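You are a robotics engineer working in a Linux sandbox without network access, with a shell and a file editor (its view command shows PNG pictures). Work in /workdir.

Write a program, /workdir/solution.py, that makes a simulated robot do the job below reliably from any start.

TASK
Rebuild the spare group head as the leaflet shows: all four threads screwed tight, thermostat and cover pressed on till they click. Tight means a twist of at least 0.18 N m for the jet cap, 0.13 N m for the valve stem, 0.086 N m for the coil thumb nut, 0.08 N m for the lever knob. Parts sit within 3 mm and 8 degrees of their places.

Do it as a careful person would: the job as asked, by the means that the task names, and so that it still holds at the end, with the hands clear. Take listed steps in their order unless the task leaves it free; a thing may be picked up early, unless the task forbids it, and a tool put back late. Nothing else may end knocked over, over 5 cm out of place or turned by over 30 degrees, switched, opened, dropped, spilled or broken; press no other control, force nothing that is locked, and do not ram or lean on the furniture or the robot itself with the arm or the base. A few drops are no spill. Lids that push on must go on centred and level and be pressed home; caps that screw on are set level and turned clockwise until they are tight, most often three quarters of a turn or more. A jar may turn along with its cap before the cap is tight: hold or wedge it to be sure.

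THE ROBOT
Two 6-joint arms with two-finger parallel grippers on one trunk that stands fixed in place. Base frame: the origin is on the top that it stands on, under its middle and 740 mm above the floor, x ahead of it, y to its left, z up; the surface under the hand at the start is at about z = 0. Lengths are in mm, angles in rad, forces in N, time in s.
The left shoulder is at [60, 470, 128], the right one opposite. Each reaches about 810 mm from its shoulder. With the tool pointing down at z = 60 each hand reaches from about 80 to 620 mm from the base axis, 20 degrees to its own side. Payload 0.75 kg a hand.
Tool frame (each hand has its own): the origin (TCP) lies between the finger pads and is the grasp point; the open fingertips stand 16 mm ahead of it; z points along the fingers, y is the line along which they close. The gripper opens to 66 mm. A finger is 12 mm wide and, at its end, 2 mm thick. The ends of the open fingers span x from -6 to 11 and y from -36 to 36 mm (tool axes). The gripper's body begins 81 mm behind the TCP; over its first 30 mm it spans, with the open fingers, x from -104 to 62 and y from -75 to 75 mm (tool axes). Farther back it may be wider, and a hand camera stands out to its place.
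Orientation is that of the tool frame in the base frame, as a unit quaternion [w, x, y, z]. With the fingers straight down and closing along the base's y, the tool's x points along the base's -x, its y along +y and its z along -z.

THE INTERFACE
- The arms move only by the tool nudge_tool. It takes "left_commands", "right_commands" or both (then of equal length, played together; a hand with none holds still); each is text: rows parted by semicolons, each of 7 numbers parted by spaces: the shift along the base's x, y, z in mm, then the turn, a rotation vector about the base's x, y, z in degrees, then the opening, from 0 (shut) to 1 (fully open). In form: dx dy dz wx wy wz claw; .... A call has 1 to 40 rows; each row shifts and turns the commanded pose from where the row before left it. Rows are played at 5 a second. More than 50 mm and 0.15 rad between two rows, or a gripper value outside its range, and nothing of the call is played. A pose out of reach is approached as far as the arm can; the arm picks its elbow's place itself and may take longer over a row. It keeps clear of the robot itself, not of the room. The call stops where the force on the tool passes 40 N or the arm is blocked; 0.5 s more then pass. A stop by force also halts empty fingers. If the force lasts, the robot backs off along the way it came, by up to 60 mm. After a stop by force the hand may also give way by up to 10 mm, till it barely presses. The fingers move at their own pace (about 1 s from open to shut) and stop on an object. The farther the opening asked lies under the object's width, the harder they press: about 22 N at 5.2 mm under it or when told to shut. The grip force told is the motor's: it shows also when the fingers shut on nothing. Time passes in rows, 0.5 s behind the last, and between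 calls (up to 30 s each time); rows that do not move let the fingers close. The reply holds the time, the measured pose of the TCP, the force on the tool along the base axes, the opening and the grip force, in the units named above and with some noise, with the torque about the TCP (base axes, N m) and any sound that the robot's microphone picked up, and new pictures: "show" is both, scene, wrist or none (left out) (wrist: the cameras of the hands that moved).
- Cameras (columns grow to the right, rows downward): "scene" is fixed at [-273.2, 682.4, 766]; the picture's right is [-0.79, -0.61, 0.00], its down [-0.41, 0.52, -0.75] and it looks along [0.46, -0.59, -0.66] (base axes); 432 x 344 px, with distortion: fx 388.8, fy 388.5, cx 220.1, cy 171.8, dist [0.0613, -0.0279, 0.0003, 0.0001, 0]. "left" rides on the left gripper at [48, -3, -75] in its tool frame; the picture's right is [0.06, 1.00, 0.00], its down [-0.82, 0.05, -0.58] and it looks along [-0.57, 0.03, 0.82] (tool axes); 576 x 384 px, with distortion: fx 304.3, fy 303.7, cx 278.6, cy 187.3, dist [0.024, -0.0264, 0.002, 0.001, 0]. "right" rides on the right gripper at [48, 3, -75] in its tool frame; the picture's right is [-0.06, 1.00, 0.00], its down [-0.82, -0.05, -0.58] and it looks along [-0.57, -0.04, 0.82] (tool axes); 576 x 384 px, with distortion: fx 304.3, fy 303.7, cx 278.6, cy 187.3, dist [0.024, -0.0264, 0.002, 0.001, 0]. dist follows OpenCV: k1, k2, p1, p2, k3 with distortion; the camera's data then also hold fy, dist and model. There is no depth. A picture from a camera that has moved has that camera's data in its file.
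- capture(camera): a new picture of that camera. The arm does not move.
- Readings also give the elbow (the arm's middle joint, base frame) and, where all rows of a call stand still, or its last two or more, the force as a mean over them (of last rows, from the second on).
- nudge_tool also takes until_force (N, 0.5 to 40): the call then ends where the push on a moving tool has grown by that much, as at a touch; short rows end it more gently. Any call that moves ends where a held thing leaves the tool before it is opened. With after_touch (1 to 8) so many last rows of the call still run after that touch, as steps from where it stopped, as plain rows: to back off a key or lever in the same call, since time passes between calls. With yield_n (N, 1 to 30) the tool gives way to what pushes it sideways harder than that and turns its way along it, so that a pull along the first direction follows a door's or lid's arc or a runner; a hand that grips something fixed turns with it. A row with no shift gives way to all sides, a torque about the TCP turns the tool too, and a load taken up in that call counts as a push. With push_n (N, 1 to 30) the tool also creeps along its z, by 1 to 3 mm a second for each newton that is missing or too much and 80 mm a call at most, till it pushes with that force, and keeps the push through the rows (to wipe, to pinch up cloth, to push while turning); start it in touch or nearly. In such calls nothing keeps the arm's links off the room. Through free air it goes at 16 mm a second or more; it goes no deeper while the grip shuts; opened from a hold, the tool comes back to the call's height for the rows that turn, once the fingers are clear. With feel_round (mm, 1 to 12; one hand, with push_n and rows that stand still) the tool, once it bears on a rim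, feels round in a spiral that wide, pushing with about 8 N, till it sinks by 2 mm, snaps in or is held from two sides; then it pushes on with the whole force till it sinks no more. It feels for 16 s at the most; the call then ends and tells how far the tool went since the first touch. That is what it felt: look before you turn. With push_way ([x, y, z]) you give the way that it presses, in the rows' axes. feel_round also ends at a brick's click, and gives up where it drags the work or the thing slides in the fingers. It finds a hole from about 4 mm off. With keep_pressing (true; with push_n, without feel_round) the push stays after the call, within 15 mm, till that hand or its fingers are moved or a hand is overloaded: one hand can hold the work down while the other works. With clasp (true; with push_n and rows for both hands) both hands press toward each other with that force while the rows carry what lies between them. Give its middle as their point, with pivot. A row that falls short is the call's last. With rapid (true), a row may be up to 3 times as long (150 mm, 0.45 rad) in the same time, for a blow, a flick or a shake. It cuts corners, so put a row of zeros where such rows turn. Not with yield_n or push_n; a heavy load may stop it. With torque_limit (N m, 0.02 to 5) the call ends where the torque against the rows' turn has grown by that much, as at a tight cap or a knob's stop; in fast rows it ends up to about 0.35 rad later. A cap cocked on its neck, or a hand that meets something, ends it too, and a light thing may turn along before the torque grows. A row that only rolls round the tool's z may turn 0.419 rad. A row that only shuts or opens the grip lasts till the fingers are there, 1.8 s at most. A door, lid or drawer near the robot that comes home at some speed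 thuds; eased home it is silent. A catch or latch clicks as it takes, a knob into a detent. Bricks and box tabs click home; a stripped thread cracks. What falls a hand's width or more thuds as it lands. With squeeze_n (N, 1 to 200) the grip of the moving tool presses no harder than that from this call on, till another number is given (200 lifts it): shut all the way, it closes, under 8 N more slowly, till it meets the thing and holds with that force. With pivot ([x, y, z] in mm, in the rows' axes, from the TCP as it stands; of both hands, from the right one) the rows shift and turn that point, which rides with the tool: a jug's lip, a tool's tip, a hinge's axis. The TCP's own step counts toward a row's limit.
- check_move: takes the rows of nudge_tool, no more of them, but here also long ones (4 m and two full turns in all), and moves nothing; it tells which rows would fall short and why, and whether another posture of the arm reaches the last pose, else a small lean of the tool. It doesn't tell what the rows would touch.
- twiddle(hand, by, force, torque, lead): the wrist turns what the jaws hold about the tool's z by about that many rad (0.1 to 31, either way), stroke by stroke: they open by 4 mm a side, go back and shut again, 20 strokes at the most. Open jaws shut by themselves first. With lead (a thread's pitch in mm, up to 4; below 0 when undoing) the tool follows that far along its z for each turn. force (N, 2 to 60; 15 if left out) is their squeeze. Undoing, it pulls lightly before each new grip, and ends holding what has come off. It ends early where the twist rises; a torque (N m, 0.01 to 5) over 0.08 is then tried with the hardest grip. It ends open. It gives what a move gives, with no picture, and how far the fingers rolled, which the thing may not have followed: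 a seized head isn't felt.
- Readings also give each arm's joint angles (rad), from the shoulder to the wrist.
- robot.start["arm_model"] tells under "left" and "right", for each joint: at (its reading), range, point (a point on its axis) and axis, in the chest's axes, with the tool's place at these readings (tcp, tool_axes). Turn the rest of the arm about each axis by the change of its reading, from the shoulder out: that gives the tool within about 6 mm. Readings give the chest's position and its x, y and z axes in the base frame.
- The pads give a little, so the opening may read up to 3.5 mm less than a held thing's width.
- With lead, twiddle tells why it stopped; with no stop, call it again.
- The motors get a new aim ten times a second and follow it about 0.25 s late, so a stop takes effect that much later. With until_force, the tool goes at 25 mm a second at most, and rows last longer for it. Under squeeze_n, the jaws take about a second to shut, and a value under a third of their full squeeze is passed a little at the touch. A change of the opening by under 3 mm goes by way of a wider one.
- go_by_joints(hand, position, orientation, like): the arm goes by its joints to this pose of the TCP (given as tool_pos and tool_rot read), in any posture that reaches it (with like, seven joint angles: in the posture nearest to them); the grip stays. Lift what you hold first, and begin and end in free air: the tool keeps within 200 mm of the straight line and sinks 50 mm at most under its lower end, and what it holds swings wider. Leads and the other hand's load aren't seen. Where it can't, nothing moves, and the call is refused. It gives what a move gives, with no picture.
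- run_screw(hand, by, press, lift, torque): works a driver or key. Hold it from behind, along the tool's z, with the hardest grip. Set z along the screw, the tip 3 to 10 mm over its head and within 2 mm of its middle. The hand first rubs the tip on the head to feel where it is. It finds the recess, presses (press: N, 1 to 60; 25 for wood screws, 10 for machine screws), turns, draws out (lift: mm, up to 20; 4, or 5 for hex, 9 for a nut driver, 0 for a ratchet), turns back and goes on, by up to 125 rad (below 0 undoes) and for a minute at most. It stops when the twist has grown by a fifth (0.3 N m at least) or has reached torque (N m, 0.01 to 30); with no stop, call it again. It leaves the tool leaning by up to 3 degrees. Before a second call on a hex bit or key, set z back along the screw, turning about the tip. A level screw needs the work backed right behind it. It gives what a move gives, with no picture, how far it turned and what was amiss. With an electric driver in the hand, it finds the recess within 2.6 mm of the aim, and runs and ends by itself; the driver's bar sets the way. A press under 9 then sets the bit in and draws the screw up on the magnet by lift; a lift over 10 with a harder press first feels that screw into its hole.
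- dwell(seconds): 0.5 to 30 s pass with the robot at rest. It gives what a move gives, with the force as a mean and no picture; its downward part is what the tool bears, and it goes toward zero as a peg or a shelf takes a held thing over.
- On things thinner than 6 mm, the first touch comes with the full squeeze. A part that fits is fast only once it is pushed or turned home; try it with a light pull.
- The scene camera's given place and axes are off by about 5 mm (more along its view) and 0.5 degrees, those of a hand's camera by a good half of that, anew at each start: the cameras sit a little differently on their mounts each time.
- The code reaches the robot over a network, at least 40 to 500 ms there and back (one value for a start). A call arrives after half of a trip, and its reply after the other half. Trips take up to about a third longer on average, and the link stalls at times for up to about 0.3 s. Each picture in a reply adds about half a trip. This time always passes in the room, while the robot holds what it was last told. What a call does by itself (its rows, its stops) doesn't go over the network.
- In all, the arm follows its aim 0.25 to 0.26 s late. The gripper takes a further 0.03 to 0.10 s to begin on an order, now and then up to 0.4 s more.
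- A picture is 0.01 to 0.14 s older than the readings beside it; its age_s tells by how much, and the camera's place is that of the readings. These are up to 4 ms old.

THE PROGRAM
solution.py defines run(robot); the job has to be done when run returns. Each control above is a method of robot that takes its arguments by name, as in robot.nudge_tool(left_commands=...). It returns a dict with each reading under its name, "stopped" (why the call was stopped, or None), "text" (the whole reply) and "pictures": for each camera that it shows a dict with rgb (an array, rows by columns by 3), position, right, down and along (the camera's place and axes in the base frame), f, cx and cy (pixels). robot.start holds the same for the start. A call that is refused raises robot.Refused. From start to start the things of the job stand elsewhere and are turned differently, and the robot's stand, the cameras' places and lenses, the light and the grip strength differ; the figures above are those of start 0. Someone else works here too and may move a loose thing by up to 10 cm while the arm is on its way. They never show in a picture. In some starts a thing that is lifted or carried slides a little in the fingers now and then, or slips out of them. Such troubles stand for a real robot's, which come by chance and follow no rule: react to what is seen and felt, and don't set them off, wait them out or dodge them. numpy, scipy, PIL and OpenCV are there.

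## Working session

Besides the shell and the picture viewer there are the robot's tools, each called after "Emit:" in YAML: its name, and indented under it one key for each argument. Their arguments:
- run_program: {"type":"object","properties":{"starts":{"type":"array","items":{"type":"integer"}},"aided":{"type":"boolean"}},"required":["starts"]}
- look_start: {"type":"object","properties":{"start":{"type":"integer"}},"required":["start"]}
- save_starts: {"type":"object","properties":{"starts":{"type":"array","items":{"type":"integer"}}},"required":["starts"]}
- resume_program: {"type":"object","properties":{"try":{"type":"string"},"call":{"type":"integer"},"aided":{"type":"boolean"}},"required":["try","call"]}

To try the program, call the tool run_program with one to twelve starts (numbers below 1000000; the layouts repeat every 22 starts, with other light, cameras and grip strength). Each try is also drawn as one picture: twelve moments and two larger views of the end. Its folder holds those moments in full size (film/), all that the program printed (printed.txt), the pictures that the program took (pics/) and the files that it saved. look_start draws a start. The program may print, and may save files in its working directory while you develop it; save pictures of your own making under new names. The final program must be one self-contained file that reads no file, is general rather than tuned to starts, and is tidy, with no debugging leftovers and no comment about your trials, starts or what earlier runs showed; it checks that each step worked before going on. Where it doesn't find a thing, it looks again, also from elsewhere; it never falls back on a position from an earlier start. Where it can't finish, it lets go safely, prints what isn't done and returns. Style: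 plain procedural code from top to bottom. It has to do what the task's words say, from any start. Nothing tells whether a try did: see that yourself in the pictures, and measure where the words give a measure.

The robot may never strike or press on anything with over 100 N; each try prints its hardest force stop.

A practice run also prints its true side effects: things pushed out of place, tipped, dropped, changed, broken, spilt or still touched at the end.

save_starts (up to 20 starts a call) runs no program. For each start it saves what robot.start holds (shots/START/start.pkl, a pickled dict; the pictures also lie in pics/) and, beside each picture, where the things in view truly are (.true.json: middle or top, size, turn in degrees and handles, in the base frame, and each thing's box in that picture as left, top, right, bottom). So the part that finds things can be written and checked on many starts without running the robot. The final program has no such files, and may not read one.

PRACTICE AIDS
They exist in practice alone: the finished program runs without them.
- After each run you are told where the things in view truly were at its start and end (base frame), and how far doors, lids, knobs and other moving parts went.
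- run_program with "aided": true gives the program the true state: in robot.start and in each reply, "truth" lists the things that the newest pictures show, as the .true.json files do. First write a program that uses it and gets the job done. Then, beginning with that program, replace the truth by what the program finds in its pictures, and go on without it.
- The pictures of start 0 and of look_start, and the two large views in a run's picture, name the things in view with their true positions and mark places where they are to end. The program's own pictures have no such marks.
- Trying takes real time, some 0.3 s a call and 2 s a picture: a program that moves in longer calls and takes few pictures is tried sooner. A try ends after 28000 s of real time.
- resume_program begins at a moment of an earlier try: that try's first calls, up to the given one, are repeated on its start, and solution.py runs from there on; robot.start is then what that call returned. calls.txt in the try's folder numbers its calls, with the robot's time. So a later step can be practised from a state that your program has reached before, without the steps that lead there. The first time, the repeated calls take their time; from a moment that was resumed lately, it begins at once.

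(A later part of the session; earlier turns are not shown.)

```bash
cd /workdir; cat runs/012_start0/log.txt | cut -c1-330
```

```text
/workdir/runs/012_start0 1797874093.3010848 0
 LOOK 1 call 0 
 LOOK 2 call 0 
   ! 1 go_by_joints {'hand': 'left', 'position': [303.0, 396.7, 266.4], 'orientation': [-0.004, 0.0, 1.0, 0.002], 'like': [0.293, -0.335, 0.0, 1.789, 0.0, 1.698, 0.291]} None | 
   ! 2 go_by_joints {'hand': 'right', 'position': [395.7, -470.2, 204.7], 'orientation': [-0.005, -0.001, 1.0, -0.001], 'like': [0.0, -0.068, 0.0, 1.728, -0.002, 1.492, -0.003]} None | 
  3 r TR t7 z193.4 err  1.46  1.05 -6.67 rot -0.8  0.2 -0.2 lead ++-0+- w65.9 F[-2.6, -4.1, -2.3]
 LOOK 3 call 3 head 0.68/650
  4 r TR t12 z129.2 err  0.40  0.92 -1.33 rot  0.1 -0.3  0.1 lead 0++00+ w65.9 F[0.4, 1.3, 1.2]
 LOOK 4 call 4 head 0.62/754
  5 r TR t17 z191.4 err  0.40 -0.81  0.28 rot -0.3  0.2 -0.0 lead 0-+000 w65.9 F[1.8, 2.7, 0.3]
 LOOK 5 call 5 
  6 r TR t20 z143.9 err -1.02 -0.85 -1.73 rot -0.2 -0.0  0.3 lead 0++--- w65.9 F[0.0, -0.1, 1.7]
 LOOK 6 call 6 
  7 r TR t24 z190.0 err  0.03  0.05 -1.29 rot -0.0 -0.2  0.4 lead -+-00+ w65.9 F[-1.9, -2.7, -1.0]
  8 l TR t28 z182.2 err  0.36 -1.43 -1.13 rot  0.7 -0.2 -0.2 lead 00+0-+ w66.1 F[-0.2, -0.1, 2.0]
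 LOOK 7 call 8 mat 0.75/269 spring 0.50/32
  9 l TR t34 z109.0 err  0.95  1.38 -1.59 rot  0.4 -0.1  0.4 lead 0++0-- w66.1 F[0.5, -0.3, 1.6]
 LOOK 8 call 9 mat 0.71/295
  10 l TR t38 z195.3 err  1.03  1.22 -1.72 rot  0.4 -0.2  0.2 lead ++-0+- w66.1 F[-0.3, 3.6, -1.7]
 LOOK 9 call 10 head 0.73/798
  11 l TR t43 z131.3 err -1.24 -2.21  0.50 rot -0.1  0.2 -0.0 lead 0+++-0 w66.1 F[1.1, -0.2, 1.4]
 LOOK 10 call 11 head 0.69/741
== pick left jet seal  call 11  t 43
  grasp turn 15 lean 0 checks 1
  12 l TR t48 z41.0 err -0.55  0.42 -2.04 rot  0.1 -0.3 -0.1 lead 0++00- w55.1 F[0.5, -0.5, 1.3]
 LOOK 11 call 12 mat 0.72/151 jet_seal 0.77/128
  13 l st t49 z25.9 err  0.27  0.54 -0.47 rot  0.0 -0.1  0.1 lead -++0-- w35.0 F[-1.3, -0.6, 0.9]
  14 l st t50 z17.9 err  0.07 -0.44 -0.05 rot  0.1 -0.1  0.1 lead -++0-- w35.0 F[-0.5, -0.3, 1.7]
  15 l st t52 z15.2 err  0.73  0.81  0.53 rot  0.0 -0.1  0.1 lead 0+00+- w35.0 F[-0.2, -1.1, 1.1]
  16 l st t53 z14.9 err  0.13  2.69 -2.97 rot  0.9 -0.3 -0.1 lead ++-0+- w35.0 F[0.7, 1.7, 0.1]
  17 l st t54 z14.9 err  0.21  1.04 -1.38 rot  0.9 -0.3 -0.1 lead -+-0+0 w35.0 F[-0.6, 3.1, -0.8]
  18 l st t55 z14.9 err -0.06  0.17 -0.53 rot  0.8 -0.3 -0.1 lead -+-0+0 w35.0 F[1.3, 1.7, -0.6]
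  19 fingers 0.0 -> 24.8 F22.0
  20 l st t57 z32.5 err  0.96 -0.14 -0.06 rot  0.1  0.1 -0.1 lead +---++ w24.8 F[0.0, 0.1, -2.7]
== insert left jet seal  call 20  t 57
  21 l TR t61 z94.0 err  0.75 -1.24  3.39 rot -0.6 -0.3  0.0 lead -+++-- w24.5 F[-0.2, -0.9, 1.1]
 LOOK 12 call 21 head 0.58/464 jet_seal 0.66/151 [ 1.65 -0.03 15.38] [1.68 0.13]
    truth red seal [ 31.   0. 100.] tilt 2 yaw -72.0 [98.0, 103.0] est [31.13  0.03 99.88] {}
  22 l st t63 z81.0 err -0.19 -0.28  0.90 rot -0.2 -0.1  0.0 lead -+++0- w24.5 F[-0.2, -1.4, 1.8]
 LOOK 13 call 22 head 0.56/450 jet_seal 0.62/153 [ 1.62 -0.05 15.42] [2.48 0.14]
    truth red seal [30.  0. 84.] tilt 1 yaw -72.0 [82.0, 87.0] est [29.4  -0.21 83.82] {}
  24 l LU  t66 -> True at [ 0.98  0.21 80.67] tilt [-1.14 -0.15] -+-000 w24.5 F[-0.9, 2.5, -0.5]
  25 l LO 11.672261714398289 t68 -> True at [ 0.06  0.78 71.95] tilt [-0.01  0.04] -+000+ w24.5 F[-0.9, 4.4, 1.5]
  26 l st t69 z60.0 err  0.09 -0.74  3.28 rot -0.1  0.1 -0.1 lead +++0-+ w24.5 F[-0.2, 2.9, 4.1]
  27 l PR 3 t70 -> True at [ 0.73  0.11 62.85] tilt [-0.12  0.15] 0++--0 w24.5 F[-1.5, 4.7, 5.5]
  28 l PR 0 t71 -> True at [ 0.78  0.12 62.76] tilt [-0.11  0.15] 0+0000 w24.5 F[-1.7, 5.1, 3.0]
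 LOOK 14 call 29 head 0.52/489 jet_seal 0.56/114 [ 1.62 -0.04 15.51] [2.36 0.21]
    truth red seal [30.  0. 66.] tilt 3 yaw -72.0 [63.0, 69.0] est [30.12  0.01 64.67] {}
== release left jet seal  call 29  t 72
  30 fingers 32.0 -> 31.6 F0.0
  31 l st t75 z80.3 err -0.45  0.32 -0.77 rot  0.2  0.1 -0.0 lead 0--0+0 w31.6 F[-0.3, 1.4, -2.3]
  32 fingers 60.0 -> 59.7 F0.0
 LOOK 15 call 32 head 0.61/518 jet_seal 0.66/119
    truth red seal [30.  0. 64.] tilt 0 yaw -73.0 [62.0, 66.0] est [29.03 -0.18 64.35] {}
== pick left valve seal  call 32  t 76
  grasp turn -60 lean 0 checks 1
  33 l TR t83 z40.9 err -1.06 -1.98  0.17 rot -0.1  0.0 -0.3 lead 0++000 w54.5 F[0.5, 0.0, 2.2]
 LOOK 16 call 33 mat 0.59/144 valve_seal 0.73/138
  34 l st t85 z25.9 err  0.23 -0.60  0.23 rot -0.1 -0.1  0.1 lead 0++0-0 w34.3 F[0.0, -0.1, 1.2]
  35 l st t86 z17.9 err -0.31 -0.83  0.40 rot  0.0 -0.1  0.0 lead +++--- w34.3 F[0.7, -1.2, 1.2]
  36 l st t87 z15.2 err  0.07  0.57 -0.14 rot  0.0 -0.2 -0.0 lead ++00+0 w34.3 F[-0.4, -0.9, 1.5]
  37 fingers 0.0 -> 24.5 F21.5
  38 l st t89 z31.8 err -0.45  2.35 -2.17 rot  0.4  0.1  0.1 lead 0---++ w24.5 F[-0.1, -0.4, -2.3]
== insert left valve seal  call 38  t 89
  39 l TR t93 z94.0 err  0.92 -0.26  0.90 rot -0.4 -0.1  0.2 lead 0++-0- w24.5 F[-0.1, -1.5, 2.1]
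 LOOK 17 call 39 head 0.65/543 valve_seal 0.67/152 [ 1.23 -0.01 14.91] [1.25 0.07]
    truth red seal [-25.   2.  97.] tilt 0 yaw -91.0 [95.0, 99.0] est [-25.37   1.2   96.32] {}
  40 l st t95 z81.1 err -0.36 -0.22  0.76 rot -0.2  0.3 -0.3 lead +++--+ w24.5 F[0.6, -0.3, 1.4]
 LOOK 18 call 40 head 0.65/529 valve_seal 0.63/152 [ 1.2  -0.02 14.98] [1.35 0.11]
    truth red seal [-25.   0.  85.] tilt 1 yaw -91.0 [82.0, 87.0] est [-25.31  -0.36  83.68] {}
  45 l LU  t101 -> True at [ 0.42  0.47 79.12] tilt [0.15 0.08] -++0-+ w24.5 F[0.1, -0.3, 1.1]
  46 l LO 10.123042775961295 t102 -> True at [-0.27  0.02 69.52] tilt [1.13 0.35] -+000- w24.5 F[-0.4, -2.6, 2.9]
  47 l st t104 z60.1 err  0.36 -0.47  2.98 rot  0.3  0.2  0.0 lead -++0-+ w24.5 F[-1.0, 4.0, 16.5]
  48 l PR 3 t105 -> True at [ 0.36  0.35 62.95] tilt [0.31 0.19] 0+++-0 w24.5 F[-0.1, 1.4, 11.7]
  49 l PR 0 t106 -> True at [ 0.36  0.35 62.95] tilt [0.31 0.19] 0+0000 w24.5 F[0.4, -0.4, 5.5]
 LOOK 19 call 50 head 0.61/562 valve_seal 0.55/104 [ 1.16 -0.01 15.07] [1.38 0.2 ]
    truth red seal [-25.   1.  65.] tilt 2 yaw -91.0 [63.0, 68.0] est [-25.25   0.28  64.5 ] {}
== release left valve seal  call 50  t 106
  51 fingers 32.0 -> 32.5 F0.0
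  52 l st t110 z79.6 err -0.02  1.48 -3.02 rot  0.6  0.1 -0.0 lead 0--00+ w32.5 F[0.1, -0.2, -1.7]
  53 fingers 60.0 -> 60.2 F0.0
 LOOK 20 call 53 head 0.63/653 valve_seal 0.73/74
    truth red seal [-25.   1.  64.] tilt 0 yaw -91.0 [62.0, 66.0] est [-25.72   0.78  63.85] {}
== pick left jet  call 53  t 111
  grasp turn -30 lean 0 checks 1
  54 l TR t116 z50.8 err -1.64  1.80  1.47 rot  0.1  0.1  0.1 lead -+++-- w41.3 F[-0.4, -0.2, 2.1]
 LOOK 21 call 54 mat 0.65/255 jet 0.81/71
  55 l st t118 z35.8 err  0.89 -0.88  0.48 rot -0.0 -0.3 -0.1 lead -++0-- w21.4 F[0.1, -1.3, 1.9]
  56 l st t119 z23.8 err  0.13  0.38  0.60 rot -0.1 -0.3 -0.5 lead +++0-+ w21.4 F[-0.1, -1.3, 2.3]
  57 l st t120 z21.1 err  0.60  1.31 -1.05 rot  0.7 -0.5 -0.4 lead +++0-+ w21.4 F[0.3, 0.8, 0.6]
  58 l st t121 z20.8 err -0.29  0.26 -0.93 rot  0.3 -0.4  0.1 lead ++00-- w21.4 F[-1.1, -0.6, 1.3]
  59 fingers 0.0 -> 10.9 F21.9
  60 l st t124 z37.8 err  0.89  1.77 -1.79 rot  0.2 -0.2  0.1 lead 0--0+- w10.9 F[0.1, -0.3, -2.1]
== insert left jet  call 60  t 124
  61 l TR t129 z94.0 err  1.04 -1.05  0.79 rot -0.3 -0.0  0.3 lead 0++00- w10.9 F[0.9, -1.6, 0.6]
 LOOK 22 call 61 head 0.71/361 jet 0.53/89 [ 2.11  0.1  28.16] [ 0.3  -0.26]
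    truth brass jet [ 30.   2. 106.] tilt 1 yaw -89.0 [95.0, 117.0] est [ 30.18   1.6  105.27] {}
  62 l st t130 z81.0 err  0.07 -0.71  1.12 rot -0.3 -0.0 -0.0 lead 0+++00 w10.9 F[-0.8, -0.8, 1.8]
 LOOK 23 call 62 head 0.69/349 jet 0.53/89 [ 1.96  0.09 28.19] [ 0.69 -0.23]
    truth brass jet [30.  0. 93.] tilt 0 yaw -89.0 [83.0, 104.0] est [29.88 -0.07 92.65] {}
  62 l LU  t130 -> True at [ 0.79 -0.12 82.15] tilt [-0.6   0.23] 0+++00 w10.9 F[-0.8, -0.8, 1.8]
  63 l LO 13.153484153900521 t133 -> True at [-0.13 -0.37 71.67] tilt [0.36 0.61] 0+00++ w10.9 F[0.2, -0.8, 4.3]
  64 l st t134 z61.0 err  0.12 -0.80  0.77 rot -0.1  0.0 -0.0 lead +++--+ w10.9 F[-0.7, 0.5, 14.5]
  65 l PR 3 t135 -> True at [ 0.97  0.   61.81] tilt [-0.17  0.14] +++0-+ w10.9 F[-0.2, 0.3, 12.3]
  66 l PR 0 t136 -> True at [ 0.51 -0.05 61.82] tilt [-0.07  0.19] 0+00-0 w10.9 F[0.6, 0.2, 1.9]
 LOOK 24 call 67 head 0.61/317 jet 0.56/61 [ 1.95  0.08 28.26] [ 0.56 -0.23]
    truth brass jet [29.  0. 74.] tilt 0 yaw -89.0 [63.0, 84.0] est [29.74 -0.3  72.24] {}
== release left jet  call 67  t 137
  68 fingers 18.0 -> 17.7 F0.0
  69 l st t140 z96.0 err -0.16  0.62 -1.41 rot  0.2  0.1  0.0 lead 0--+++ w17.7 F[-0.9, -0.2, -2.4]
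  70 fingers 60.0 -> 60.2 F0.1
 LOOK 25 call 70 head 0.67/507 jet 0.70/62
    truth brass jet [29.  0. 74.] tilt 0 yaw -89.0 [63.0, 84.0] est [29.31 -0.02 72.6 ] {}
== pick left strainer  call 70  t 141
  grasp turn -15 lean 12 checks 1
  71 l TR t148 z45.4 err -0.10 -1.60  0.31 rot  0.1 -0.0  0.1 lead ++++-- w45.9 F[0.4, -0.5, 1.1]
 LOOK 26 call 71 mat 0.67/330 strainer 0.74/75
  72 l st t149 z30.4 err  0.24  0.56  0.77 rot  0.2  0.3  0.2 lead +++0-+ w25.9 F[1.1, -0.5, 2.0]
  73 l st t151 z15.4 err -0.62  0.63  0.44 rot -0.0  0.2  0.2 lead 0++0-+ w25.9 F[-0.5, -0.3, 1.6]
  74 l st t152 z12.7 err  0.94  1.20 -1.31 rot  0.7 -0.0  0.3 lead -+00-0 w25.9 F[-0.8, 0.6, 1.2]
  75 l st t153 z12.4 err  0.24 -0.04  0.13 rot  0.1  0.2  0.2 lead +-0000 w25.9 F[0.5, -1.6, -1.1]
  76 fingers 0.0 -> 15.4 F22.0
  77 l st t155 z30.4 err  0.40  2.05 -1.66 rot  0.4 -0.0 -0.0 lead +--0++ w15.4 F[-0.8, 1.2, -2.8]
== insert left strainer  call 77  t 155
  78 l TR t160 z104.0 err  0.10  0.32  2.53 rot -0.5 -0.3 -0.1 lead -+0000 w15.4 F[1.0, -0.8, 0.8]
 LOOK 27 call 78 head 0.68/431 strainer 0.50/83 [ 0.37  0.04 20.66] [12.19  0.01]
    truth mesh strainer [ 29.   0. 115.] tilt 1 yaw -91.0 [107.0, 123.0] est [ 28.49   0.31 115.01] {}
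  79 l st t162 z91.0 err  0.07 -1.35  1.34 rot -0.7 -0.1 -0.1 lead -+0++0 w15.4 F[0.4, -2.0, 2.3]
 LOOK 28 call 79 head 0.68/387 jet 0.44/24 strainer 0.52/85 [ 0.38  0.01 20.54] [12.38  0.09]
    truth mesh strainer [ 31.  -1. 100.] tilt 0 yaw -91.0 [92.0, 108.0] est [ 30.57  -0.29 100.48] {}
  84 l LU  t168 -> True at [ 0.12  0.12 87.94] tilt [-0.23  0.41] -++00- w15.4 F[0.3, -2.3, 1.6]
  85 l LO 8.939983271760113 t170 -> True at [-0.95  0.44 76.51] tilt [0.89 0.71] 0+0-+- w15.4 F[0.0, 1.3, 0.2]
  86 l st t170 z72.0 err  0.85 -0.56  1.72 rot  0.5  0.4  1.2 lead +++--+ w15.4 F[-0.6, -1.3, 13.9]
  87 l PR 3 t172 -> True at [ 0.64  0.83 73.74] tilt [0.42 0.41] 0+++-0 w15.4 F[0.7, 1.0, 11.8]
  88 l PR 0 t173 -> True at [ 0.64  0.83 73.74] tilt [0.42 0.41] 0+0000 w15.4 F[0.5, 1.3, 4.0]
 LOOK 29 call 89 head 0.63/406 strainer 0.51/84 [ 0.41  0.05 20.43] [12.57 -0.06]
    truth mesh strainer [30.  0. 82.] tilt 0 yaw -90.0 [74.0, 90.0] est [29.85  0.79 81.97] {}
== release left strainer  call 89  t 173
  90 fingers 23.0 -> 23.5 F0.1
  91 l st t177 z102.9 err -0.40 -0.18 -2.10 rot  0.6  0.2  0.4 lead 0+-0+0 w23.5 F[-0.3, 5.7, -1.6]
  92 fingers 60.0 -> 60.4 F0.0
 LOOK 30 call 92 head 0.70/495 strainer 0.75/82
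    truth mesh strainer [30.  0. 82.] tilt 0 yaw -90.0 [74.0, 90.0] est [28.83  0.69 83.23] {}
== pick left jet cap  call 92  t 179
  grasp turn 0 lean 18 checks 1
  93 l TR t185 z60.0 err -0.61 -3.75  1.93 rot  0.0  0.3  0.3 lead +++0-+ w56.3 F[0.4, -0.6, 1.7]
 LOOK 31 call 93 mat 0.65/346 jet_cap 0.82/111 spring 0.47/39
  94 l st t186 z45.0 err  0.26 -1.29 -0.42 rot  0.4 -0.1  0.0 lead +0+--0 w36.4 F[-0.8, 0.1, 1.8]
  95 l st t188 z25.0 err  0.81 -0.42  0.97 rot  0.2 -0.2 -0.3 lead +++0-- w36.4 F[0.2, -0.5, 1.7]
  96 l st t189 z22.3 err  0.73  1.63 -0.36 rot -0.1 -0.2 -0.2 lead +++0-+ w36.4 F[0.8, -1.2, 0.2]
  97 l st t190 z22.0 err  0.61  1.45 -0.27 rot -0.2 -0.2 -0.3 lead +++0-+ w36.4 F[0.1, 0.3, 1.6]
  98 l st t191 z22.0 err -0.48 -0.98 -0.03 rot -0.7 -0.3 -0.8 lead 0+-0-+ w36.4 F[1.2, 2.2, 0.0]
  99 l st t192 z22.0 err  0.35 -1.36  0.02 rot -0.8 -0.3 -0.4 lead -+-00+ w36.4 F[0.1, 2.4, 0.5]
  100 l st t193 z22.0 err  0.08 -1.19 -0.16 rot -0.7 -0.3 -0.5 lead ++-0++ w36.4 F[0.7, -0.2, -0.7]
  101 l st t194 z22.0 err -0.69 -0.01  0.41 rot -0.3 -0.5 -0.5 lead -+-++- w36.4 F[0.0, 0.9, 0.7]
  102 fingers 0.0 -> 25.8 F22.2
  103 l st t196 z40.5 err -0.87  2.35 -1.07 rot  0.6  0.1 -0.5 lead 0--000 w25.8 F[-0.1, -0.6, -3.3]
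== insert left jet cap  call 103  t 196
  104 l TR t202 z110.0 err -1.19 -0.49 12.90 rot -1.5 -0.5 -0.0 lead -0+0-- w25.7 F[0.5, -3.8, 1.3]
 LOOK 32 call 104 head 0.71/526 jet_cap 0.59/154 [-4.68  0.06 29.75] [15.11 -0.19]
    truth jet cap [ 30.  -2. 137.] tilt 3 yaw -90.0 [121.0, 153.0] est [ 29.2   -1.26 138.31] {}
  105 l st t204 z97.0 err -2.03 -0.57 -2.37 rot  0.3 -0.0 -0.2 lead --++-- w25.8 F[0.6, -7.4, 0.2]
 LOOK 33 call 105 head 0.68/442 jet_cap 0.59/154 [-4.58  0.02 29.74] [14.88 -0.14]
    truth jet cap [ 31.  -3. 108.] tilt 2 yaw -91.0 [93.0, 124.0] est [ 29.84  -2.19 109.77] {}
  109 l LU  t208 -> True at [ 0.18  0.1  93.57] tilt [0.26 0.32] +-00+- w25.8 F[1.8, -7.8, 0.4]
  110 l LO 8.571624782594299 t210 -> True at [-0.74 -1.61 84.04] tilt [1.35 0.48] 0+00+- w25.8 F[-0.3, 3.6, -1.4]
  111 l st t211 z70.0 err  0.27 -1.50  2.49 rot  0.7  0.3  0.5 lead -++--+ w25.8 F[0.1, 0.6, 11.3]
  112 l PR 3 t212 -> True at [ 1.35  0.15 72.34] tilt [0.71 0.3 ] 0+++-0 w25.8 F[-1.3, 7.5, 8.7]
  113 l PR 0 t214 -> True at [ 1.49  0.21 72.46] tilt [0.76 0.33] 0++0-+ w25.7 F[-0.8, 8.9, -0.5]
 LOOK 34 call 114 head 0.67/403 jet_cap 0.34/154 [-4.58  0.04 29.71] [14.81 -0.21]
    truth jet cap [31.  0. 86.] tilt 7 yaw -90.0 [69.0, 103.0] est [31.11  0.11 87.43] {}
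== release left jet cap  call 114  t 214
  115 fingers 33.6 -> 33.4 F0.1
  116 l st t218 z117.0 err -1.11  0.44 -3.61 rot  0.3  0.2  0.3 lead 00-0+0 w33.4 F[-0.2, 4.7, -2.3]
  117 fingers 60.0 -> 59.5 F0.0
 LOOK 35 call 117 head 0.72/562 jet_cap 0.50/124
    truth jet cap [30.  0. 85.] tilt 0 yaw -90.0 [70.0, 100.0] est [28.88  0.   87.62] {}
== screw left jet cap  call 117  t 220
  118 l TR t223 z124.7 err  0.39 -1.80  4.33 rot -0.5  0.1 -0.2 lead --++-+ w56.5 F[0.4, -4.9, 0.6]
 LOOK 36 call 118 head 0.68/423 jet_cap 0.68/119
    truth jet cap [30.  0. 85.] tilt 0 yaw -90.0 [70.0, 100.0] est [28.87 -0.05 86.83] {}
  119 l st t225 z108.9 err  0.38 -0.35  2.27 rot -0.8 -0.0  0.3 lead --++0- w36.3 F[1.0, -4.2, 0.5]
  120 l st t226 z106.9 err -0.45 -1.05  2.37 rot -1.1  0.1  0.3 lead --+0-- w36.3 F[0.4, -5.0, 1.1]
  121 l st t228 z88.9 err  0.78 -0.24  0.50 rot -0.1  0.2 -0.2 lead -++0-0 w36.3 F[-0.2, -0.2, 1.9]
  122 l st t229 z86.2 err -0.87  0.39 -0.23 rot -0.0  0.2 -0.3 lead +++0-+ w36.3 F[0.3, -1.3, 1.4]
  123 l st t230 z85.9 err  0.18  0.75 -1.72 rot  0.0  0.3 -0.1 lead -+000+ w36.3 F[-0.4, 0.7, 0.7]
  124 l st t231 z85.9 err  0.26  0.69 -1.72 rot  0.0  0.3  0.1 lead -+-000 w36.3 F[-0.7, 3.3, -0.7]
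  125 l st t232 z85.9 err  0.71 -0.97 -0.34 rot -0.2  0.3  0.1 lead -+-00- w36.3 F[-1.5, 4.6, -1.2]
  126 l st t233 z85.9 err  0.72 -0.76 -0.29 rot -0.2  0.3  0.1 lead -+-0+- w36.3 F[0.4, 1.2, 0.5]
  127 l st t234 z85.9 err  0.71 -0.56 -0.45 rot -0.1  0.3  0.1 lead -+-0+- w36.3 F[-0.4, 0.1, 0.0]
   ! 128 twiddle {'hand': 'left', 'by': 12, 'force': 15, 'torque': 0.22499999999999998, 'lead': 1.5} None | fingers rolled: 12.008 / strokes: 5
  129 l st t284 z113.8 err  2.19 -2.23 10.47 rot -1.3 -0.4  0.0 lead 0--0+- w61.7 F[-0.3, 0.7, -2.7]
  130 fingers 60.0 -> 59.7 F0.1
 LOOK 37 call 130 head 0.69/620 jet_cap 0.81/118
    truth jet cap [30.  0. 82.] tilt 0 yaw -53.0 [67.0, 97.0] est [29.29  0.15 82.97] {}
1797874545.7415054
END calls 130 clock 285.8 cpu 25.732225238
```

```bash
cd /workdir && tail -n +24 runs/012_start5/log.txt | cut -c1-250
```

```text
  grasp turn 15 lean 0 checks 1
  12 l TR t48 z62.5 err  0.70 -0.79  0.83 rot  0.0 -0.2 -0.5 lead +++--+ w42.1 F[0.1, 0.4, 0.8]
 LOOK 11 call 12 mat 0.62/236 plunger 0.50/75 spring 0.35/45
  13 l st t50 z47.5 err  0.61 -0.10  0.51 rot -0.0 -0.2 -0.0 lead +++--+ w21.9 F[-0.6, 0.3, 2.3]
  14 l st t51 z26.0 err  0.07 -0.29 -1.13 rot  0.0 -0.2 -0.0 lead +++-0+ w21.9 F[-0.2, 0.8, 1.7]
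  15 l st t52 z23.3 err -0.55  1.03 -0.30 rot  0.5 -0.4  0.0 lead -+000- w21.9 F[-0.1, -0.2, -0.5]
  16 l st t54 z23.0 err -0.49 -0.59 -0.23 rot  0.0 -0.4  0.3 lead -+000- w21.9 F[0.3, -0.2, 0.9]
  17 fingers 0.0 -> 10.0 F28.2
  18 l st t56 z40.3 err -0.28  1.36 -0.92 rot  0.1  0.1 -0.0 lead ---0+- w10.0 F[-1.1, -1.6, -2.7]
== insert left plunger  call 18  t 56
  19 l TR t60 z94.0 err -0.46  0.29  2.06 rot -0.5  0.0  0.3 lead -+000- w10.0 F[-0.8, -0.5, 0.6]
 LOOK 12 call 19 head 0.55/502 plunger 0.39/56 [ 1.78  0.15 30.35] [ 1.17 -0.51]
    truth valve plunger [-25.53  -1.52 113.  ] tilt 1 yaw -101.0 [96.0, 129.0] est [-25.86  -1.43 111.71] {}
  20 l st t62 z81.0 err  0.14 -0.34 -0.07 rot -0.1 -0.0  0.3 lead -+-+0- w10.0 F[-0.2, 3.0, -0.9]
 LOOK 13 call 20 head 0.55/467 plunger 0.38/57 [ 1.69  0.21 30.39] [ 1.38 -0.71]
    truth valve plunger [-24.93   0.63  98.  ] tilt 0 yaw -101.0 [81.0, 114.0] est [-25.18   0.05  96.98] {}
  20 l LU  t62 -> True at [ 0.68  0.16 80.73] tilt [-0.23 -0.37] -+-+0- w10.0 F[-0.2, 3.0, -0.9]
  21 l LO 11.727166089846762 t64 -> True at [ 0.85  1.07 72.21] tilt [0.7  0.31] 0++0-+ w10.0 F[-2.7, 5.4, 2.6]
 LOOK 14 call 22 head 0.58/432 plunger 0.40/57 [ 1.66  0.21 30.41] [ 1.44 -0.7 ]
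    truth valve plunger [-24.14   1.8   89.  ] tilt 2 yaw -101.0 [73.0, 106.0] est [-24.48   1.21  88.18] {}
  23 l st t67 z100.3 err  0.31 -1.64 -1.66 rot  0.8  0.3  0.0 lead 0+-0+0 w10.0 F[-1.8, 3.5, -1.9]
  24 l st t68 z81.0 err  0.86 -0.62 -1.80 rot  0.3  0.1  0.2 lead 0-+0-- w10.0 F[0.9, -4.5, -0.5]
 LOOK 15 call 24 head 0.58/458 plunger 0.39/57 [ 1.64  0.22 30.44] [ 1.46 -0.75]
    truth valve plunger [-25.12   1.61  97.  ] tilt 1 yaw -101.0 [80.0, 113.0] est [-25.21   0.87  95.3 ] {}
  25 l LU  t69 -> True at [ 0.79  0.2  79.46] tilt [ 0.13 -0.08] +-+0-- w10.0 F[0.6, -2.8, -0.2]
  26 l LO 10.457494685974382 t71 -> True at [ 0.37 -0.49 71.55] tilt [0.79 0.44] ++000+ w10.0 F[0.6, -0.9, 3.3]
  27 l st t73 z60.0 err -0.20 -0.50  1.18 rot  0.3 -0.0 -0.3 lead +++0-+ w10.0 F[0.8, 0.1, 15.4]
  28 l PR 3 t74 -> True at [ 0.61  0.02 61.14] tilt [0.22 0.01] 0++--+ w10.0 F[0.0, -1.5, 10.9]
  29 l PR 0 t75 -> True at [ 0.62  0.03 61.31] tilt [0.21 0.01] 0+0000 w10.0 F[0.0, -0.4, 4.9]
 LOOK 16 call 30 head 0.57/377 plunger 0.27/43 [ 1.61  0.23 30.49] [ 1.44 -0.78]
    truth valve plunger [-24.93   0.63  79.  ] tilt 1 yaw -102.0 [62.0, 95.0] est [-24.91   0.25  77.18] {}
== release left plunger  call 30  t 76
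  31 fingers 18.5 -> 18.0 F0.0
  32 l st t78 z106.8 err  0.14  1.29 -1.09 rot  0.1 -0.0 -0.1 lead 0--0+0 w18.0 F[-0.2, -0.2, -1.3]
  33 fingers 60.0 -> 60.4 F0.1
 LOOK 17 call 33 head 0.59/748 plunger 0.50/73
    truth valve plunger [-25.91   0.44  79.  ] tilt 0 yaw -102.0 [62.0, 95.0] est [-26.18   0.02  79.1 ] {}
== pick left spring  call 33  t 80
  grasp turn 0 lean 12 checks 1
  34 l TR t85 z43.6 err -1.29  0.37  1.39 rot -0.1  0.0 -0.6 lead -++0-+ w39.2 F[-0.5, 0.3, 1.3]
 LOOK 18 call 34 mat 0.61/133 spring 0.48/59
  35 l st t87 z28.6 err  0.73  0.14  0.22 rot  0.1 -0.4  0.2 lead -+++-- w19.3 F[0.1, -0.3, 2.4]
  36 l st t88 z15.4 err -0.09 -0.24 -0.13 rot -0.2  0.0  0.0 lead -++000 w19.3 F[0.0, 0.3, 1.2]
  37 l st t90 z12.7 err -0.40  0.96 -0.53 rot  0.3  0.4 -0.1 lead ++0--+ w19.3 F[-0.9, 0.9, 1.8]
  38 l st t91 z12.4 err  1.04  0.36 -0.52 rot  0.2  0.1 -0.6 lead -+0--+ w19.3 F[0.1, 1.6, 1.8]
  39 l st t92 z12.4 err  0.28  0.27 -0.71 rot  0.2  0.1 -0.6 lead ++0--+ w19.3 F[0.3, 0.4, 2.2]
  40 fingers 0.0 -> 9.1 F28.8
  41 l st t94 z29.7 err -0.69  0.59 -1.17 rot  0.3  0.3 -0.4 lead 0---++ w9.1 F[0.3, -1.6, -2.4]
== insert left spring  call 41  t 94
  42 l TR t98 z115.0 err -1.32 -0.42  2.73 rot -0.2  0.2  0.1 lead -+-0+- w9.1 F[-0.4, 3.2, -0.5]
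 LOOK 19 call 42 head 0.52/535 plunger 0.45/60 spring 0.58/50 [ 2.87  0.08 19.36] [-11.11   0.16]
    truth valve spring [-25.53  -1.52 125.  ] tilt 0 yaw -101.0 [118.0, 132.0] est [-24.76  -1.24 123.72] {}
  43 l st t100 z102.0 err  0.93 -0.08  1.61 rot -0.2  0.1  0.0 lead 0++--+ w9.1 F[-0.1, -0.7, 1.5]
 LOOK 20 call 43 head 0.53/537 plunger 0.40/63 spring 0.63/49 [ 2.8   0.13 19.44] [-10.98   0.12]
    truth valve spring [-26.1    1.42 111.  ] tilt 0 yaw -101.0 [104.0, 118.0] est [-25.73   0.75 109.88] {}
  49 l LU  t106 -> True at [ -0.02   0.24 100.02] tilt [-0.04 -0.38] -++++- w9.1 F[-0.7, -1.8, 1.3]
  50 l LO 10.016074211164067 t108 -> True at [-1.93  0.46 91.09] tilt [1.11 0.31] 0+000+ w9.1 F[-0.2, 0.4, 1.1]
  51 l st t109 z85.0 err  0.25 -1.69  1.85 rot  0.2 -0.2  0.1 lead +++0-+ w9.1 F[0.2, 1.7, 13.6]
  52 l PR 3 t110 -> True at [ 1.23  0.49 86.96] tilt [ 0.27 -0.22] 0++-+- w9.1 F[-0.3, -0.2, 10.4]
  53 l PR 0 t112 -> True at [ 0.58  0.57 87.11] tilt [ 0.51 -0.18] 0++0-0 w9.1 F[-1.6, 1.5, -0.1]
 LOOK 21 call 54 head 0.48/511 plunger 0.41/24 spring 0.55/50 [ 2.8   0.11 19.42] [-10.99   0.12]
    truth valve spring [-25.91   0.44  95.  ] tilt 1 yaw -101.0 [88.0, 102.0] est [-24.91   0.46  93.65] {}
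== release left spring  call 54  t 112
  55 fingers 16.6 -> 16.3 F0.2
  56 l st t115 z114.2 err  1.50  0.40 -0.53 rot -0.1  0.1 -0.1 lead ---0+0 w16.3 F[-1.0, -0.5, -1.2]
  57 fingers 60.0 -> 59.7 F0.1
 LOOK 22 call 57 head 0.59/703 plunger 0.34/38 spring 0.56/64
    truth valve spring [-25.91   0.44  95.  ] tilt 0 yaw -101.0 [88.0, 102.0] est [-25.96   0.55  94.84] {}
== pick left valve stem  call 57  t 116
  grasp turn -15 lean 0 checks 1
  58 l TR t121 z89.5 err  0.78 -0.14  1.54 rot  0.1 -0.1 -0.2 lead +++0-+ w56.7 F[0.8, -0.9, 1.4]
 LOOK 23 call 58 mat 0.67/105 valve_stem 0.69/145
  59 l st t123 z74.5 err -0.00  0.01  0.54 rot  0.3 -0.0 -0.3 lead +++0-+ w36.6 F[0.3, 0.1, 1.7]
  60 l st t126 z14.0 err -1.00  0.19 -0.66 rot  0.0 -0.2  0.1 lead -+++-- w36.6 F[-0.1, -0.3, 1.4]
  61 l st t126 z11.3 err  0.68 -0.56 -0.03 rot -0.6 -0.3  0.1 lead -+++-- w36.6 F[-1.3, -0.5, 1.5]
  62 l st t128 z11.0 err -1.14  1.16 -0.98 rot -0.4  0.0 -0.3 lead +++-0+ w36.6 F[0.1, -0.2, 1.5]
  63 l st t129 z11.0 err -0.35 -0.42 -0.24 rot -0.6  0.0  0.0 lead -+--0+ w36.6 F[0.0, 1.8, -0.4]
  64 fingers 0.0 -> 26.4 F29.1
  65 l st t131 z28.8 err  0.66  0.18 -1.35 rot -0.1 -0.2 -0.0 lead ---0++ w16.3 F[0.6, 0.4, -0.1]
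== insert left valve stem  call 65  t 131
  66 l TR t135 z121.0 err  0.61 -0.41  2.98 rot -0.1  0.4 -0.1 lead 0+-00+ w15.6 F[-0.5, 3.3, -1.8]
1797874293.5677927
Traceback (most recent call last):
  File "solution.py", line 1144, in run
    try: script(robot)
         ~~~~~~^^^^^^^
  File "solution.py", line 1157, in script
    for name in todo: fit_part(name)
                      ~~~~~~~~^^^^^^
  File "solution.py", line 1055, in fit_part
    insert(hand, name)
    ~~~~~~^^^^^^^^^^^^
  File "solution.py", line 1131, in g
    checkpoint(name + ' ' + ' '.join(x for x in a if isinstance(x, str))); return f(*a, **k)
                                                                                  ~^^^^^^^^^
  File "solution.py", line 969, in insert
    raise Trouble(f'the {name} slipped out of the fingers')
<run_path>.Trouble: the valve stem slipped out of the fingers

END calls 66 clock 134.6 cpu 16.771251494
```

```bash
cd /workdir && tail -n +24 runs/012_start6/log.txt | cut -c1-250
```

```text
  grasp turn 15 lean 12 checks 1
  12 l TR t50 z67.5 err -1.42  0.71 -1.14 rot  0.1 -0.1 -0.1 lead -+++-- w44.1 F[-1.0, 0.5, 2.0]
 LOOK 11 call 12 mat 0.64/205 spring 0.46/13 first_heater 0.63/63
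  13 l st t52 z52.5 err -0.44  0.07  0.40 rot -0.1  0.0  0.0 lead -+++-- w23.9 F[0.4, -0.2, 2.2]
  14 l st t53 z35.5 err  0.46 -0.09  0.02 rot -0.1 -0.1 -0.1 lead 0++0-+ w23.9 F[-0.8, -0.4, 1.7]
  15 l st t54 z32.8 err -1.20 -0.20 -0.59 rot  0.5  0.1  0.0 lead 0+++0- w23.9 F[0.5, 0.7, 2.5]
  16 l st t56 z32.5 err -0.14  0.35 -0.84 rot  0.7  0.1  0.2 lead -+++0- w23.9 F[-0.7, 0.8, 1.2]
  17 fingers 0.0 -> 12.4 F24.8
  18 l st t59 z49.6 err  0.25  1.62 -0.73 rot  0.1  0.1 -0.0 lead 0--++0 w12.4 F[-0.3, 0.1, -2.0]
== insert left first heater  call 18  t 59
  19 l TR t63 z103.9 err  1.43  2.34  1.25 rot  0.2 -0.2 -0.3 lead ++-0++ w12.4 F[-1.4, 3.3, -1.0]
 LOOK 12 call 19 head 0.67/313 first_heater 0.58/75 [ 6.49  0.03 39.03] [-10.55  -0.12]
    truth heater cartridge [ 15.28  38.84 126.  ] tilt 1 yaw -94.0 [107.0, 145.0] est [ 14.16  39.19 124.44] {}
  20 l st t65 z90.9 err -0.07 -1.27 -0.19 rot -0.5  0.0 -0.2 lead +++0++ w12.4 F[0.6, 0.9, 1.0]
 LOOK 13 call 20 head 0.63/317 first_heater 0.66/74 [ 6.35  0.08 39.11] [-10.26  -0.21]
    truth heater cartridge [ 18.34  38.05 111.  ] tilt 1 yaw -94.0 [92.0, 130.0] est [ 17.17  37.98 109.64] {}
  26 l LU  t72 -> True at [ 0.13 -0.09 88.  ] tilt [-0.03 -0.01] ++++-0 w12.4 F[-0.3, 0.0, 0.1]
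  27 l LO 9.001572926391006 t74 -> True at [ 0.36 -0.42 77.27] tilt [0.98 0.35] 0+++0+ w12.4 F[1.4, 0.0, 0.8]
  28 l st t76 z60.9 err -0.85 -0.84  1.30 rot -0.3 -0.0 -0.0 lead 0++0-+ w12.4 F[0.4, 1.7, 11.8]
  29 l PR 3 t78 -> True at [ 0.22 -0.94 62.18] tilt [-0.04 -0.08] 0++-0+ w12.4 F[-0.1, -0.7, 7.5]
  30 l PR 0 t79 -> True at [ 0.15 -0.73 62.16] tilt [ 0.01 -0.07] 0++000 w12.4 F[0.1, 1.6, 2.5]
 LOOK 14 call 31 head 0.50/301 first_heater 0.56/38 [ 6.35  0.09 39.08] [-10.34  -0.26]
    truth heater cartridge [17.35 37.98 82.  ] tilt 0 yaw -94.0 [63.0, 101.0] est [15.81 37.58 81.35] {}
== release left first heater  call 31  t 80
  32 fingers 21.0 -> 21.7 F0.0
  33 l st t83 z112.8 err -0.51  0.51 -3.88 rot  0.4  0.2 -0.3 lead 0--+++ w21.7 F[0.6, -0.1, -2.4]
  34 fingers 60.0 -> 60.5 F0.1
 LOOK 15 call 34 head 0.64/396 first_heater 0.91/60
    truth heater cartridge [17.35 37.98 82.  ] tilt 0 yaw -94.0 [63.0, 101.0] est [15.56 37.55 82.55] {}
== pick left second heater  call 34  t 84
  grasp turn 30 lean 0 checks 1
  35 l TR t90 z67.0 err  1.03  1.12 -0.41 rot  0.2  0.1 -0.5 lead +++0-+ w44.3 F[-0.6, 0.9, 2.7]
 LOOK 16 call 35 mat 0.64/279 second_heater 0.88/57
  36 l st t92 z52.0 err -0.46 -0.44 -0.54 rot  0.0 -0.1 -0.2 lead 0++00+ w24.6 F[-0.1, 0.2, 1.4]
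  37 l st t94 z35.0 err  0.47 -0.54 -0.40 rot  0.4 -0.0  0.4 lead -0+0-- w24.6 F[-0.4, -0.5, 2.0]
  38 l st t95 z32.3 err  0.17  1.88 -0.87 rot  1.0  0.6  0.2 lead ++0-0+ w24.6 F[-0.6, 0.8, 1.0]
  39 l st t96 z32.0 err -0.03  0.99 -0.25 rot  1.0  0.5  0.4 lead ++--0- w24.6 F[-0.3, 1.5, -1.6]
  40 l st t98 z32.0 err -0.04  0.17  0.11 rot  1.0  0.4  0.1 lead ++-00- w24.6 F[-1.2, 2.1, -1.0]
  41 fingers 0.0 -> 12.4 F25.4
  42 l st t100 z50.4 err -0.80  1.23 -0.37 rot  0.1  0.1 -0.2 lead 0--0+- w12.4 F[0.1, -0.4, -1.8]
== insert left second heater  call 42  t 100
  43 l TR t105 z103.9 err  0.29 -0.94  3.32 rot -0.5 -0.1  0.4 lead +++0-- w12.4 F[-0.3, 0.0, 1.3]
 LOOK 17 call 43 head 0.62/354 second_heater 0.63/61 [ 1.05  0.24 40.56] [ 2.02 -0.36]
    truth heater cartridge [-13.72  37.81 127.  ] tilt 0 yaw -94.0 [108.0, 146.0] est [-14.83  38.13 126.33] {}
  44 l st t107 z90.9 err  1.06 -0.22  1.87 rot -0.2  0.0  0.2 lead -+++-- w12.4 F[0.0, -0.2, 0.8]
 LOOK 18 call 44 head 0.57/332 second_heater 0.62/61 [ 1.03  0.19 40.67] [ 1.98 -0.28]
    truth heater cartridge [-14.78  38.74 113.  ] tilt 1 yaw -94.0 [94.0, 132.0] est [-16.07  39.05 111.57] {}
  45 l st t109 z88.9 err -0.19  0.73 -0.87 rot  0.3  0.2  0.1 lead ++0+0- w12.4 F[-0.5, 0.8, 1.1]
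  49 l LU  t114 -> True at [ 0.14 -0.01 86.19] tilt [0.42 0.59] +0-0-+ w12.4 F[-1.4, 2.9, -1.2]
  50 l LO 7.186317212557853 t116 -> True at [ 0.3  -0.55 78.32] tilt [1.47 0.78] 0+00-- w12.4 F[-0.5, 2.7, -0.8]
  51 l st t118 z60.9 err -0.51 -0.20  0.73 rot  0.5  0.5 -0.2 lead -++0-+ w12.4 F[-0.8, 0.6, 13.0]
  52 l PR 3 t119 -> True at [ 0.26 -0.49 61.76] tilt [0.43 0.47] -++--0 w12.4 F[-0.5, -0.3, 13.2]
  53 l PR 0 t120 -> True at [ 0.18 -0.49 61.76] tilt [0.44 0.48] 0+0000 w12.4 F[-1.5, 0.2, 3.8]
 LOOK 19 call 54 head 0.50/289 second_heater 0.51/26 [ 0.99  0.2  40.77] [ 2.1  -0.29]
    truth heater cartridge [-14.71  37.74  82.  ] tilt 0 yaw -94.0 [63.0, 101.0] est [-15.59  38.08  80.51] {}
== release left second heater  call 54  t 121
  55 fingers 21.0 -> 20.5 F0.0
  56 l st t124 z113.4 err -0.28  2.96 -2.99 rot  0.4  0.2  0.1 lead 0--0+0 w20.5 F[0.0, 0.1, -1.2]
  57 fingers 60.0 -> 59.5 F0.0
 LOOK 20 call 57 head 0.64/428 second_heater 0.80/56
    truth heater cartridge [-14.71  37.74  82.  ] tilt 0 yaw -94.0 [63.0, 101.0] est [-15.82  38.09  82.12] {}
== pick left thermostat  call 57  t 126
  grasp turn 45 lean 0 checks 1
  58 l TR t131 z50.4 err -1.11 -2.28 -0.08 rot -0.1  0.1 -0.4 lead 0++--+ w45.5 F[-0.3, -0.2, 1.4]
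 LOOK 21 call 58 mat 0.57/73 thermostat 0.62/81
  59 l st t133 z35.5 err -0.36 -0.97  0.52 rot  0.0 -0.1 -0.1 lead -++0-0 w25.6 F[0.4, -0.2, 2.4]
  60 l st t134 z20.2 err  0.44 -0.38 -0.35 rot  0.1 -0.0  0.0 lead -++--+ w25.6 F[0.7, -0.8, 0.9]
  61 l st t135 z17.5 err  0.41  0.22 -0.02 rot  0.2  0.0 -0.0 lead -+000+ w25.6 F[-0.2, -0.3, 1.7]
  62 fingers 0.0 -> 14.4 F25.2
  63 l st t138 z35.0 err -1.06  1.82 -2.54 rot  0.3  0.1  0.2 lead ---0+- w14.4 F[0.9, -0.1, -2.4]
== insert left thermostat  call 63  t 138
  64 l TR t142 z86.9 err -2.65 -0.84  2.63 rot -0.6  0.3 -0.1 lead 0++0-0 w14.4 F[1.2, -0.1, 0.4]
 LOOK 22 call 64 head 0.58/434 thermostat 0.51/67 [ 2.38 -0.08 25.07] [ 0.58 -0.03]
    truth safety thermostat [ 17.8  -40.18  98.  ] tilt 1 yaw -94.0 [88.0, 109.0] est [ 16.43 -39.81  99.3 ] {}
  65 l st t144 z73.9 err  0.24 -0.91  1.06 rot -0.2  0.0  0.1 lead -++0-0 w14.4 F[0.3, 0.7, 1.1]
 LOOK 23 call 65 head 0.52/427 thermostat 0.54/66 [ 2.4  -0.07 25.06] [ 0.61 -0.12]
    truth safety thermostat [ 17.59 -37.19  84.  ] tilt 1 yaw -94.0 [74.0, 95.0] est [ 16.63 -37.36  85.17] {}
  69 l LU  t149 -> True at [ 1.07  0.5  73.68] tilt [-0.16 -0.01] ++-000 w14.4 F[-0.6, 2.4, -1.1]
  70 l LO 11.680997574465707 t151 -> True at [ 0.81 -0.05 66.87] tilt [0.67 0.02] 0+0+0+ w14.4 F[2.2, 1.3, 4.8]
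 LOOK 24 call 71 head 0.50/415 thermostat 0.45/66 [ 2.28 -0.04 25.08] [ 0.95 -0.21]
    truth safety thermostat [ 17.66 -38.19  76.  ] tilt 1 yaw -94.0 [66.0, 86.0] est [ 16.84 -37.55  76.52] {}
  72 l st t154 z89.3 err  0.02  1.45 -0.25 rot  0.2 -0.0  0.0 lead 0--+++ w14.4 F[0.1, -0.5, -1.9]
  73 l st t156 z73.9 err  0.45 -0.13  0.56 rot -0.1 -0.1  0.2 lead --++-+ w14.4 F[0.1, -4.8, -0.2]
 LOOK 25 call 73 head 0.52/432 thermostat 0.54/66 [ 2.32 -0.04 25.06] [ 0.91 -0.24]
    truth safety thermostat [ 16.66 -38.26  84.  ] tilt 1 yaw -94.0 [74.0, 94.0] est [ 16.12 -37.56  84.63] {}
  76 l LU  t160 -> True at [ 1.43 -0.09 76.23] tilt [-0.41 -0.13] --++-+ w14.4 F[0.6, -2.5, -0.2]
  77 l LO 14.226920623171253 t162 -> True at [ 0.46  0.49 66.29] tilt [0.71 0.27] 0++00+ w14.4 F[0.4, -3.1, 6.8]
 LOOK 26 call 78 head 0.49/405 thermostat 0.33/66 [ 2.28 -0.03 25.06] [ 1.01 -0.27]
    truth safety thermostat [ 17.59 -37.19  73.  ] tilt 2 yaw -94.0 [63.0, 84.0] est [ 16.64 -36.96  73.87] {}
  79 l st t165 z86.6 err  0.28  1.12 -1.82 rot  0.5  0.0  0.1 lead 0--+0+ w14.4 F[-0.4, 0.1, -1.6]
  80 l st t166 z73.9 err -1.06 -0.34  0.86 rot -0.1 -0.1 -0.2 lead +-++-- w14.4 F[-0.1, -4.2, 0.1]
 LOOK 27 call 80 head 0.53/426 thermostat 0.53/66 [ 2.29 -0.03 25.05] [ 1.02 -0.3 ]
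    truth safety thermostat [ 17.73 -39.18  84.  ] tilt 1 yaw -94.0 [74.0, 94.0] est [ 16.37 -39.06  84.84] {}
  86 l LU  t174 -> False at [ 2.28 -0.61 77.45] tilt [-0.81 -0.09] +-+0++ w14.4 F[0.5, -3.2, -0.3]
  87 l LO 15.454772283084012 t176 -> True at [ 0.04 -1.95 67.93] tilt [0.78 0.18] 0++0-+ w14.4 F[0.1, 3.3, 10.7]
 LOOK 28 call 88 head 0.51/406 thermostat 0.47/66 [ 2.28 -0.03 25.04] [ 1.06 -0.32]
    truth safety thermostat [ 16.8  -40.25  78.  ] tilt 2 yaw -94.0 [67.0, 88.0] est [ 16.04 -39.61  78.17] {}
  89 l st t179 z90.9 err  0.08  1.42 -0.99 rot  0.1 -0.0 -0.0 lead 0--0++ w14.4 F[0.1, 0.0, -0.7]
  90 l st t180 z73.9 err -0.52  0.27  0.92 rot -0.1 -0.1 -0.2 lead --++-+ w14.4 F[0.4, -3.6, 0.1]
 LOOK 29 call 90 head 0.52/431 thermostat 0.54/66 [ 2.29 -0.02 25.03] [ 1.07 -0.37]
    truth safety thermostat [ 16.73 -39.25  84.  ] tilt 1 yaw -94.0 [74.0, 95.0] est [ 15.81 -38.53  85.08] {}
  91 l LU  t182 -> True at [ 1.33  0.42 75.6 ] tilt [-0.49 -0.21] ---+0+ w14.4 F[-0.9, 0.2, -1.1]
  92 l LO 13.601793153498065 t184 -> True at [ 1.64  0.6  65.37] tilt [ 0.83 -0.04] -+0+00 w14.4 F[0.5, 2.3, 0.4]
 LOOK 30 call 93 head 0.47/405 thermostat 0.43/66 [ 2.26 -0.   25.04] [ 1.15 -0.45]
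    truth safety thermostat [ 18.59 -37.12  75.  ] tilt 2 yaw -94.0 [64.0, 85.0] est [ 17.89 -37.12  75.24] {}
  94 l st t187 z88.0 err  0.55 -0.79  1.12 rot  0.1  0.1 -0.1 lead 0-000+ w14.4 F[0.3, -0.7, -2.5]
  95 l st t188 z73.9 err  0.96 -0.97  1.47 rot -0.2 -0.2  0.0 lead +-+0-+ w14.4 F[0.0, -4.9, 0.3]
 LOOK 31 call 95 head 0.54/429 thermostat 0.53/65 [ 2.28 -0.   25.02] [ 1.12 -0.47]
    truth safety thermostat [ 17.59 -37.19  85.  ] tilt 1 yaw -94.0 [75.0, 95.0] est [ 16.95 -36.99  85.61] {}
  96 l LU  t190 -> True at [ 0.71  0.06 74.74] tilt [-0.14 -0.16] +-+00+ w14.4 F[0.3, -4.1, 0.4]
  97 l LO 12.744205296825584 t192 -> True at [ 0.39  0.04 66.76] tilt [ 0.71 -0.23] 0+0+++ w14.4 F[2.0, -1.5, 6.2]
 LOOK 32 call 98 head 0.51/417 thermostat 0.47/65 [ 2.26  0.   25.02] [ 1.2 -0.5]
    truth safety thermostat [ 17.66 -38.19  76.  ] tilt 2 yaw -94.0 [66.0, 86.0] est [ 16.55 -37.56  76.6 ] {}
  99 l st t195 z89.3 err -1.36  1.16 -0.91 rot  0.3  0.2  0.0 lead 0--000 w14.4 F[0.2, -0.9, -1.9]
1797874399.4285161
Traceback (most recent call last):
  File "solution.py", line 1144, in run
    try: script(robot)
         ~~~~~~^^^^^^^
  File "solution.py", line 1157, in script
    for name in todo: fit_part(name)
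                      ~~~~~~~~^^^^^^
  File "solution.py", line 1055, in fit_part
    insert(hand, name)
    ~~~~~~^^^^^^^^^^^^
  File "solution.py", line 1131, in g
    checkpoint(name + ' ' + ' '.join(x for x in a if isinstance(x, str))); return f(*a, **k)
                                                                                  ~^^^^^^^^^
  File "solution.py", line 971, in insert
    enter(hand, name)
    ~~~~~^^^^^^^^^^^^
  File "solution.py", line 961, in enter
    raise Trouble(f'the {name} does not enter its place')
<run_path>.Trouble: the thermostat does not enter its place

END calls 99 clock 195.3 cpu 20.089069832
```

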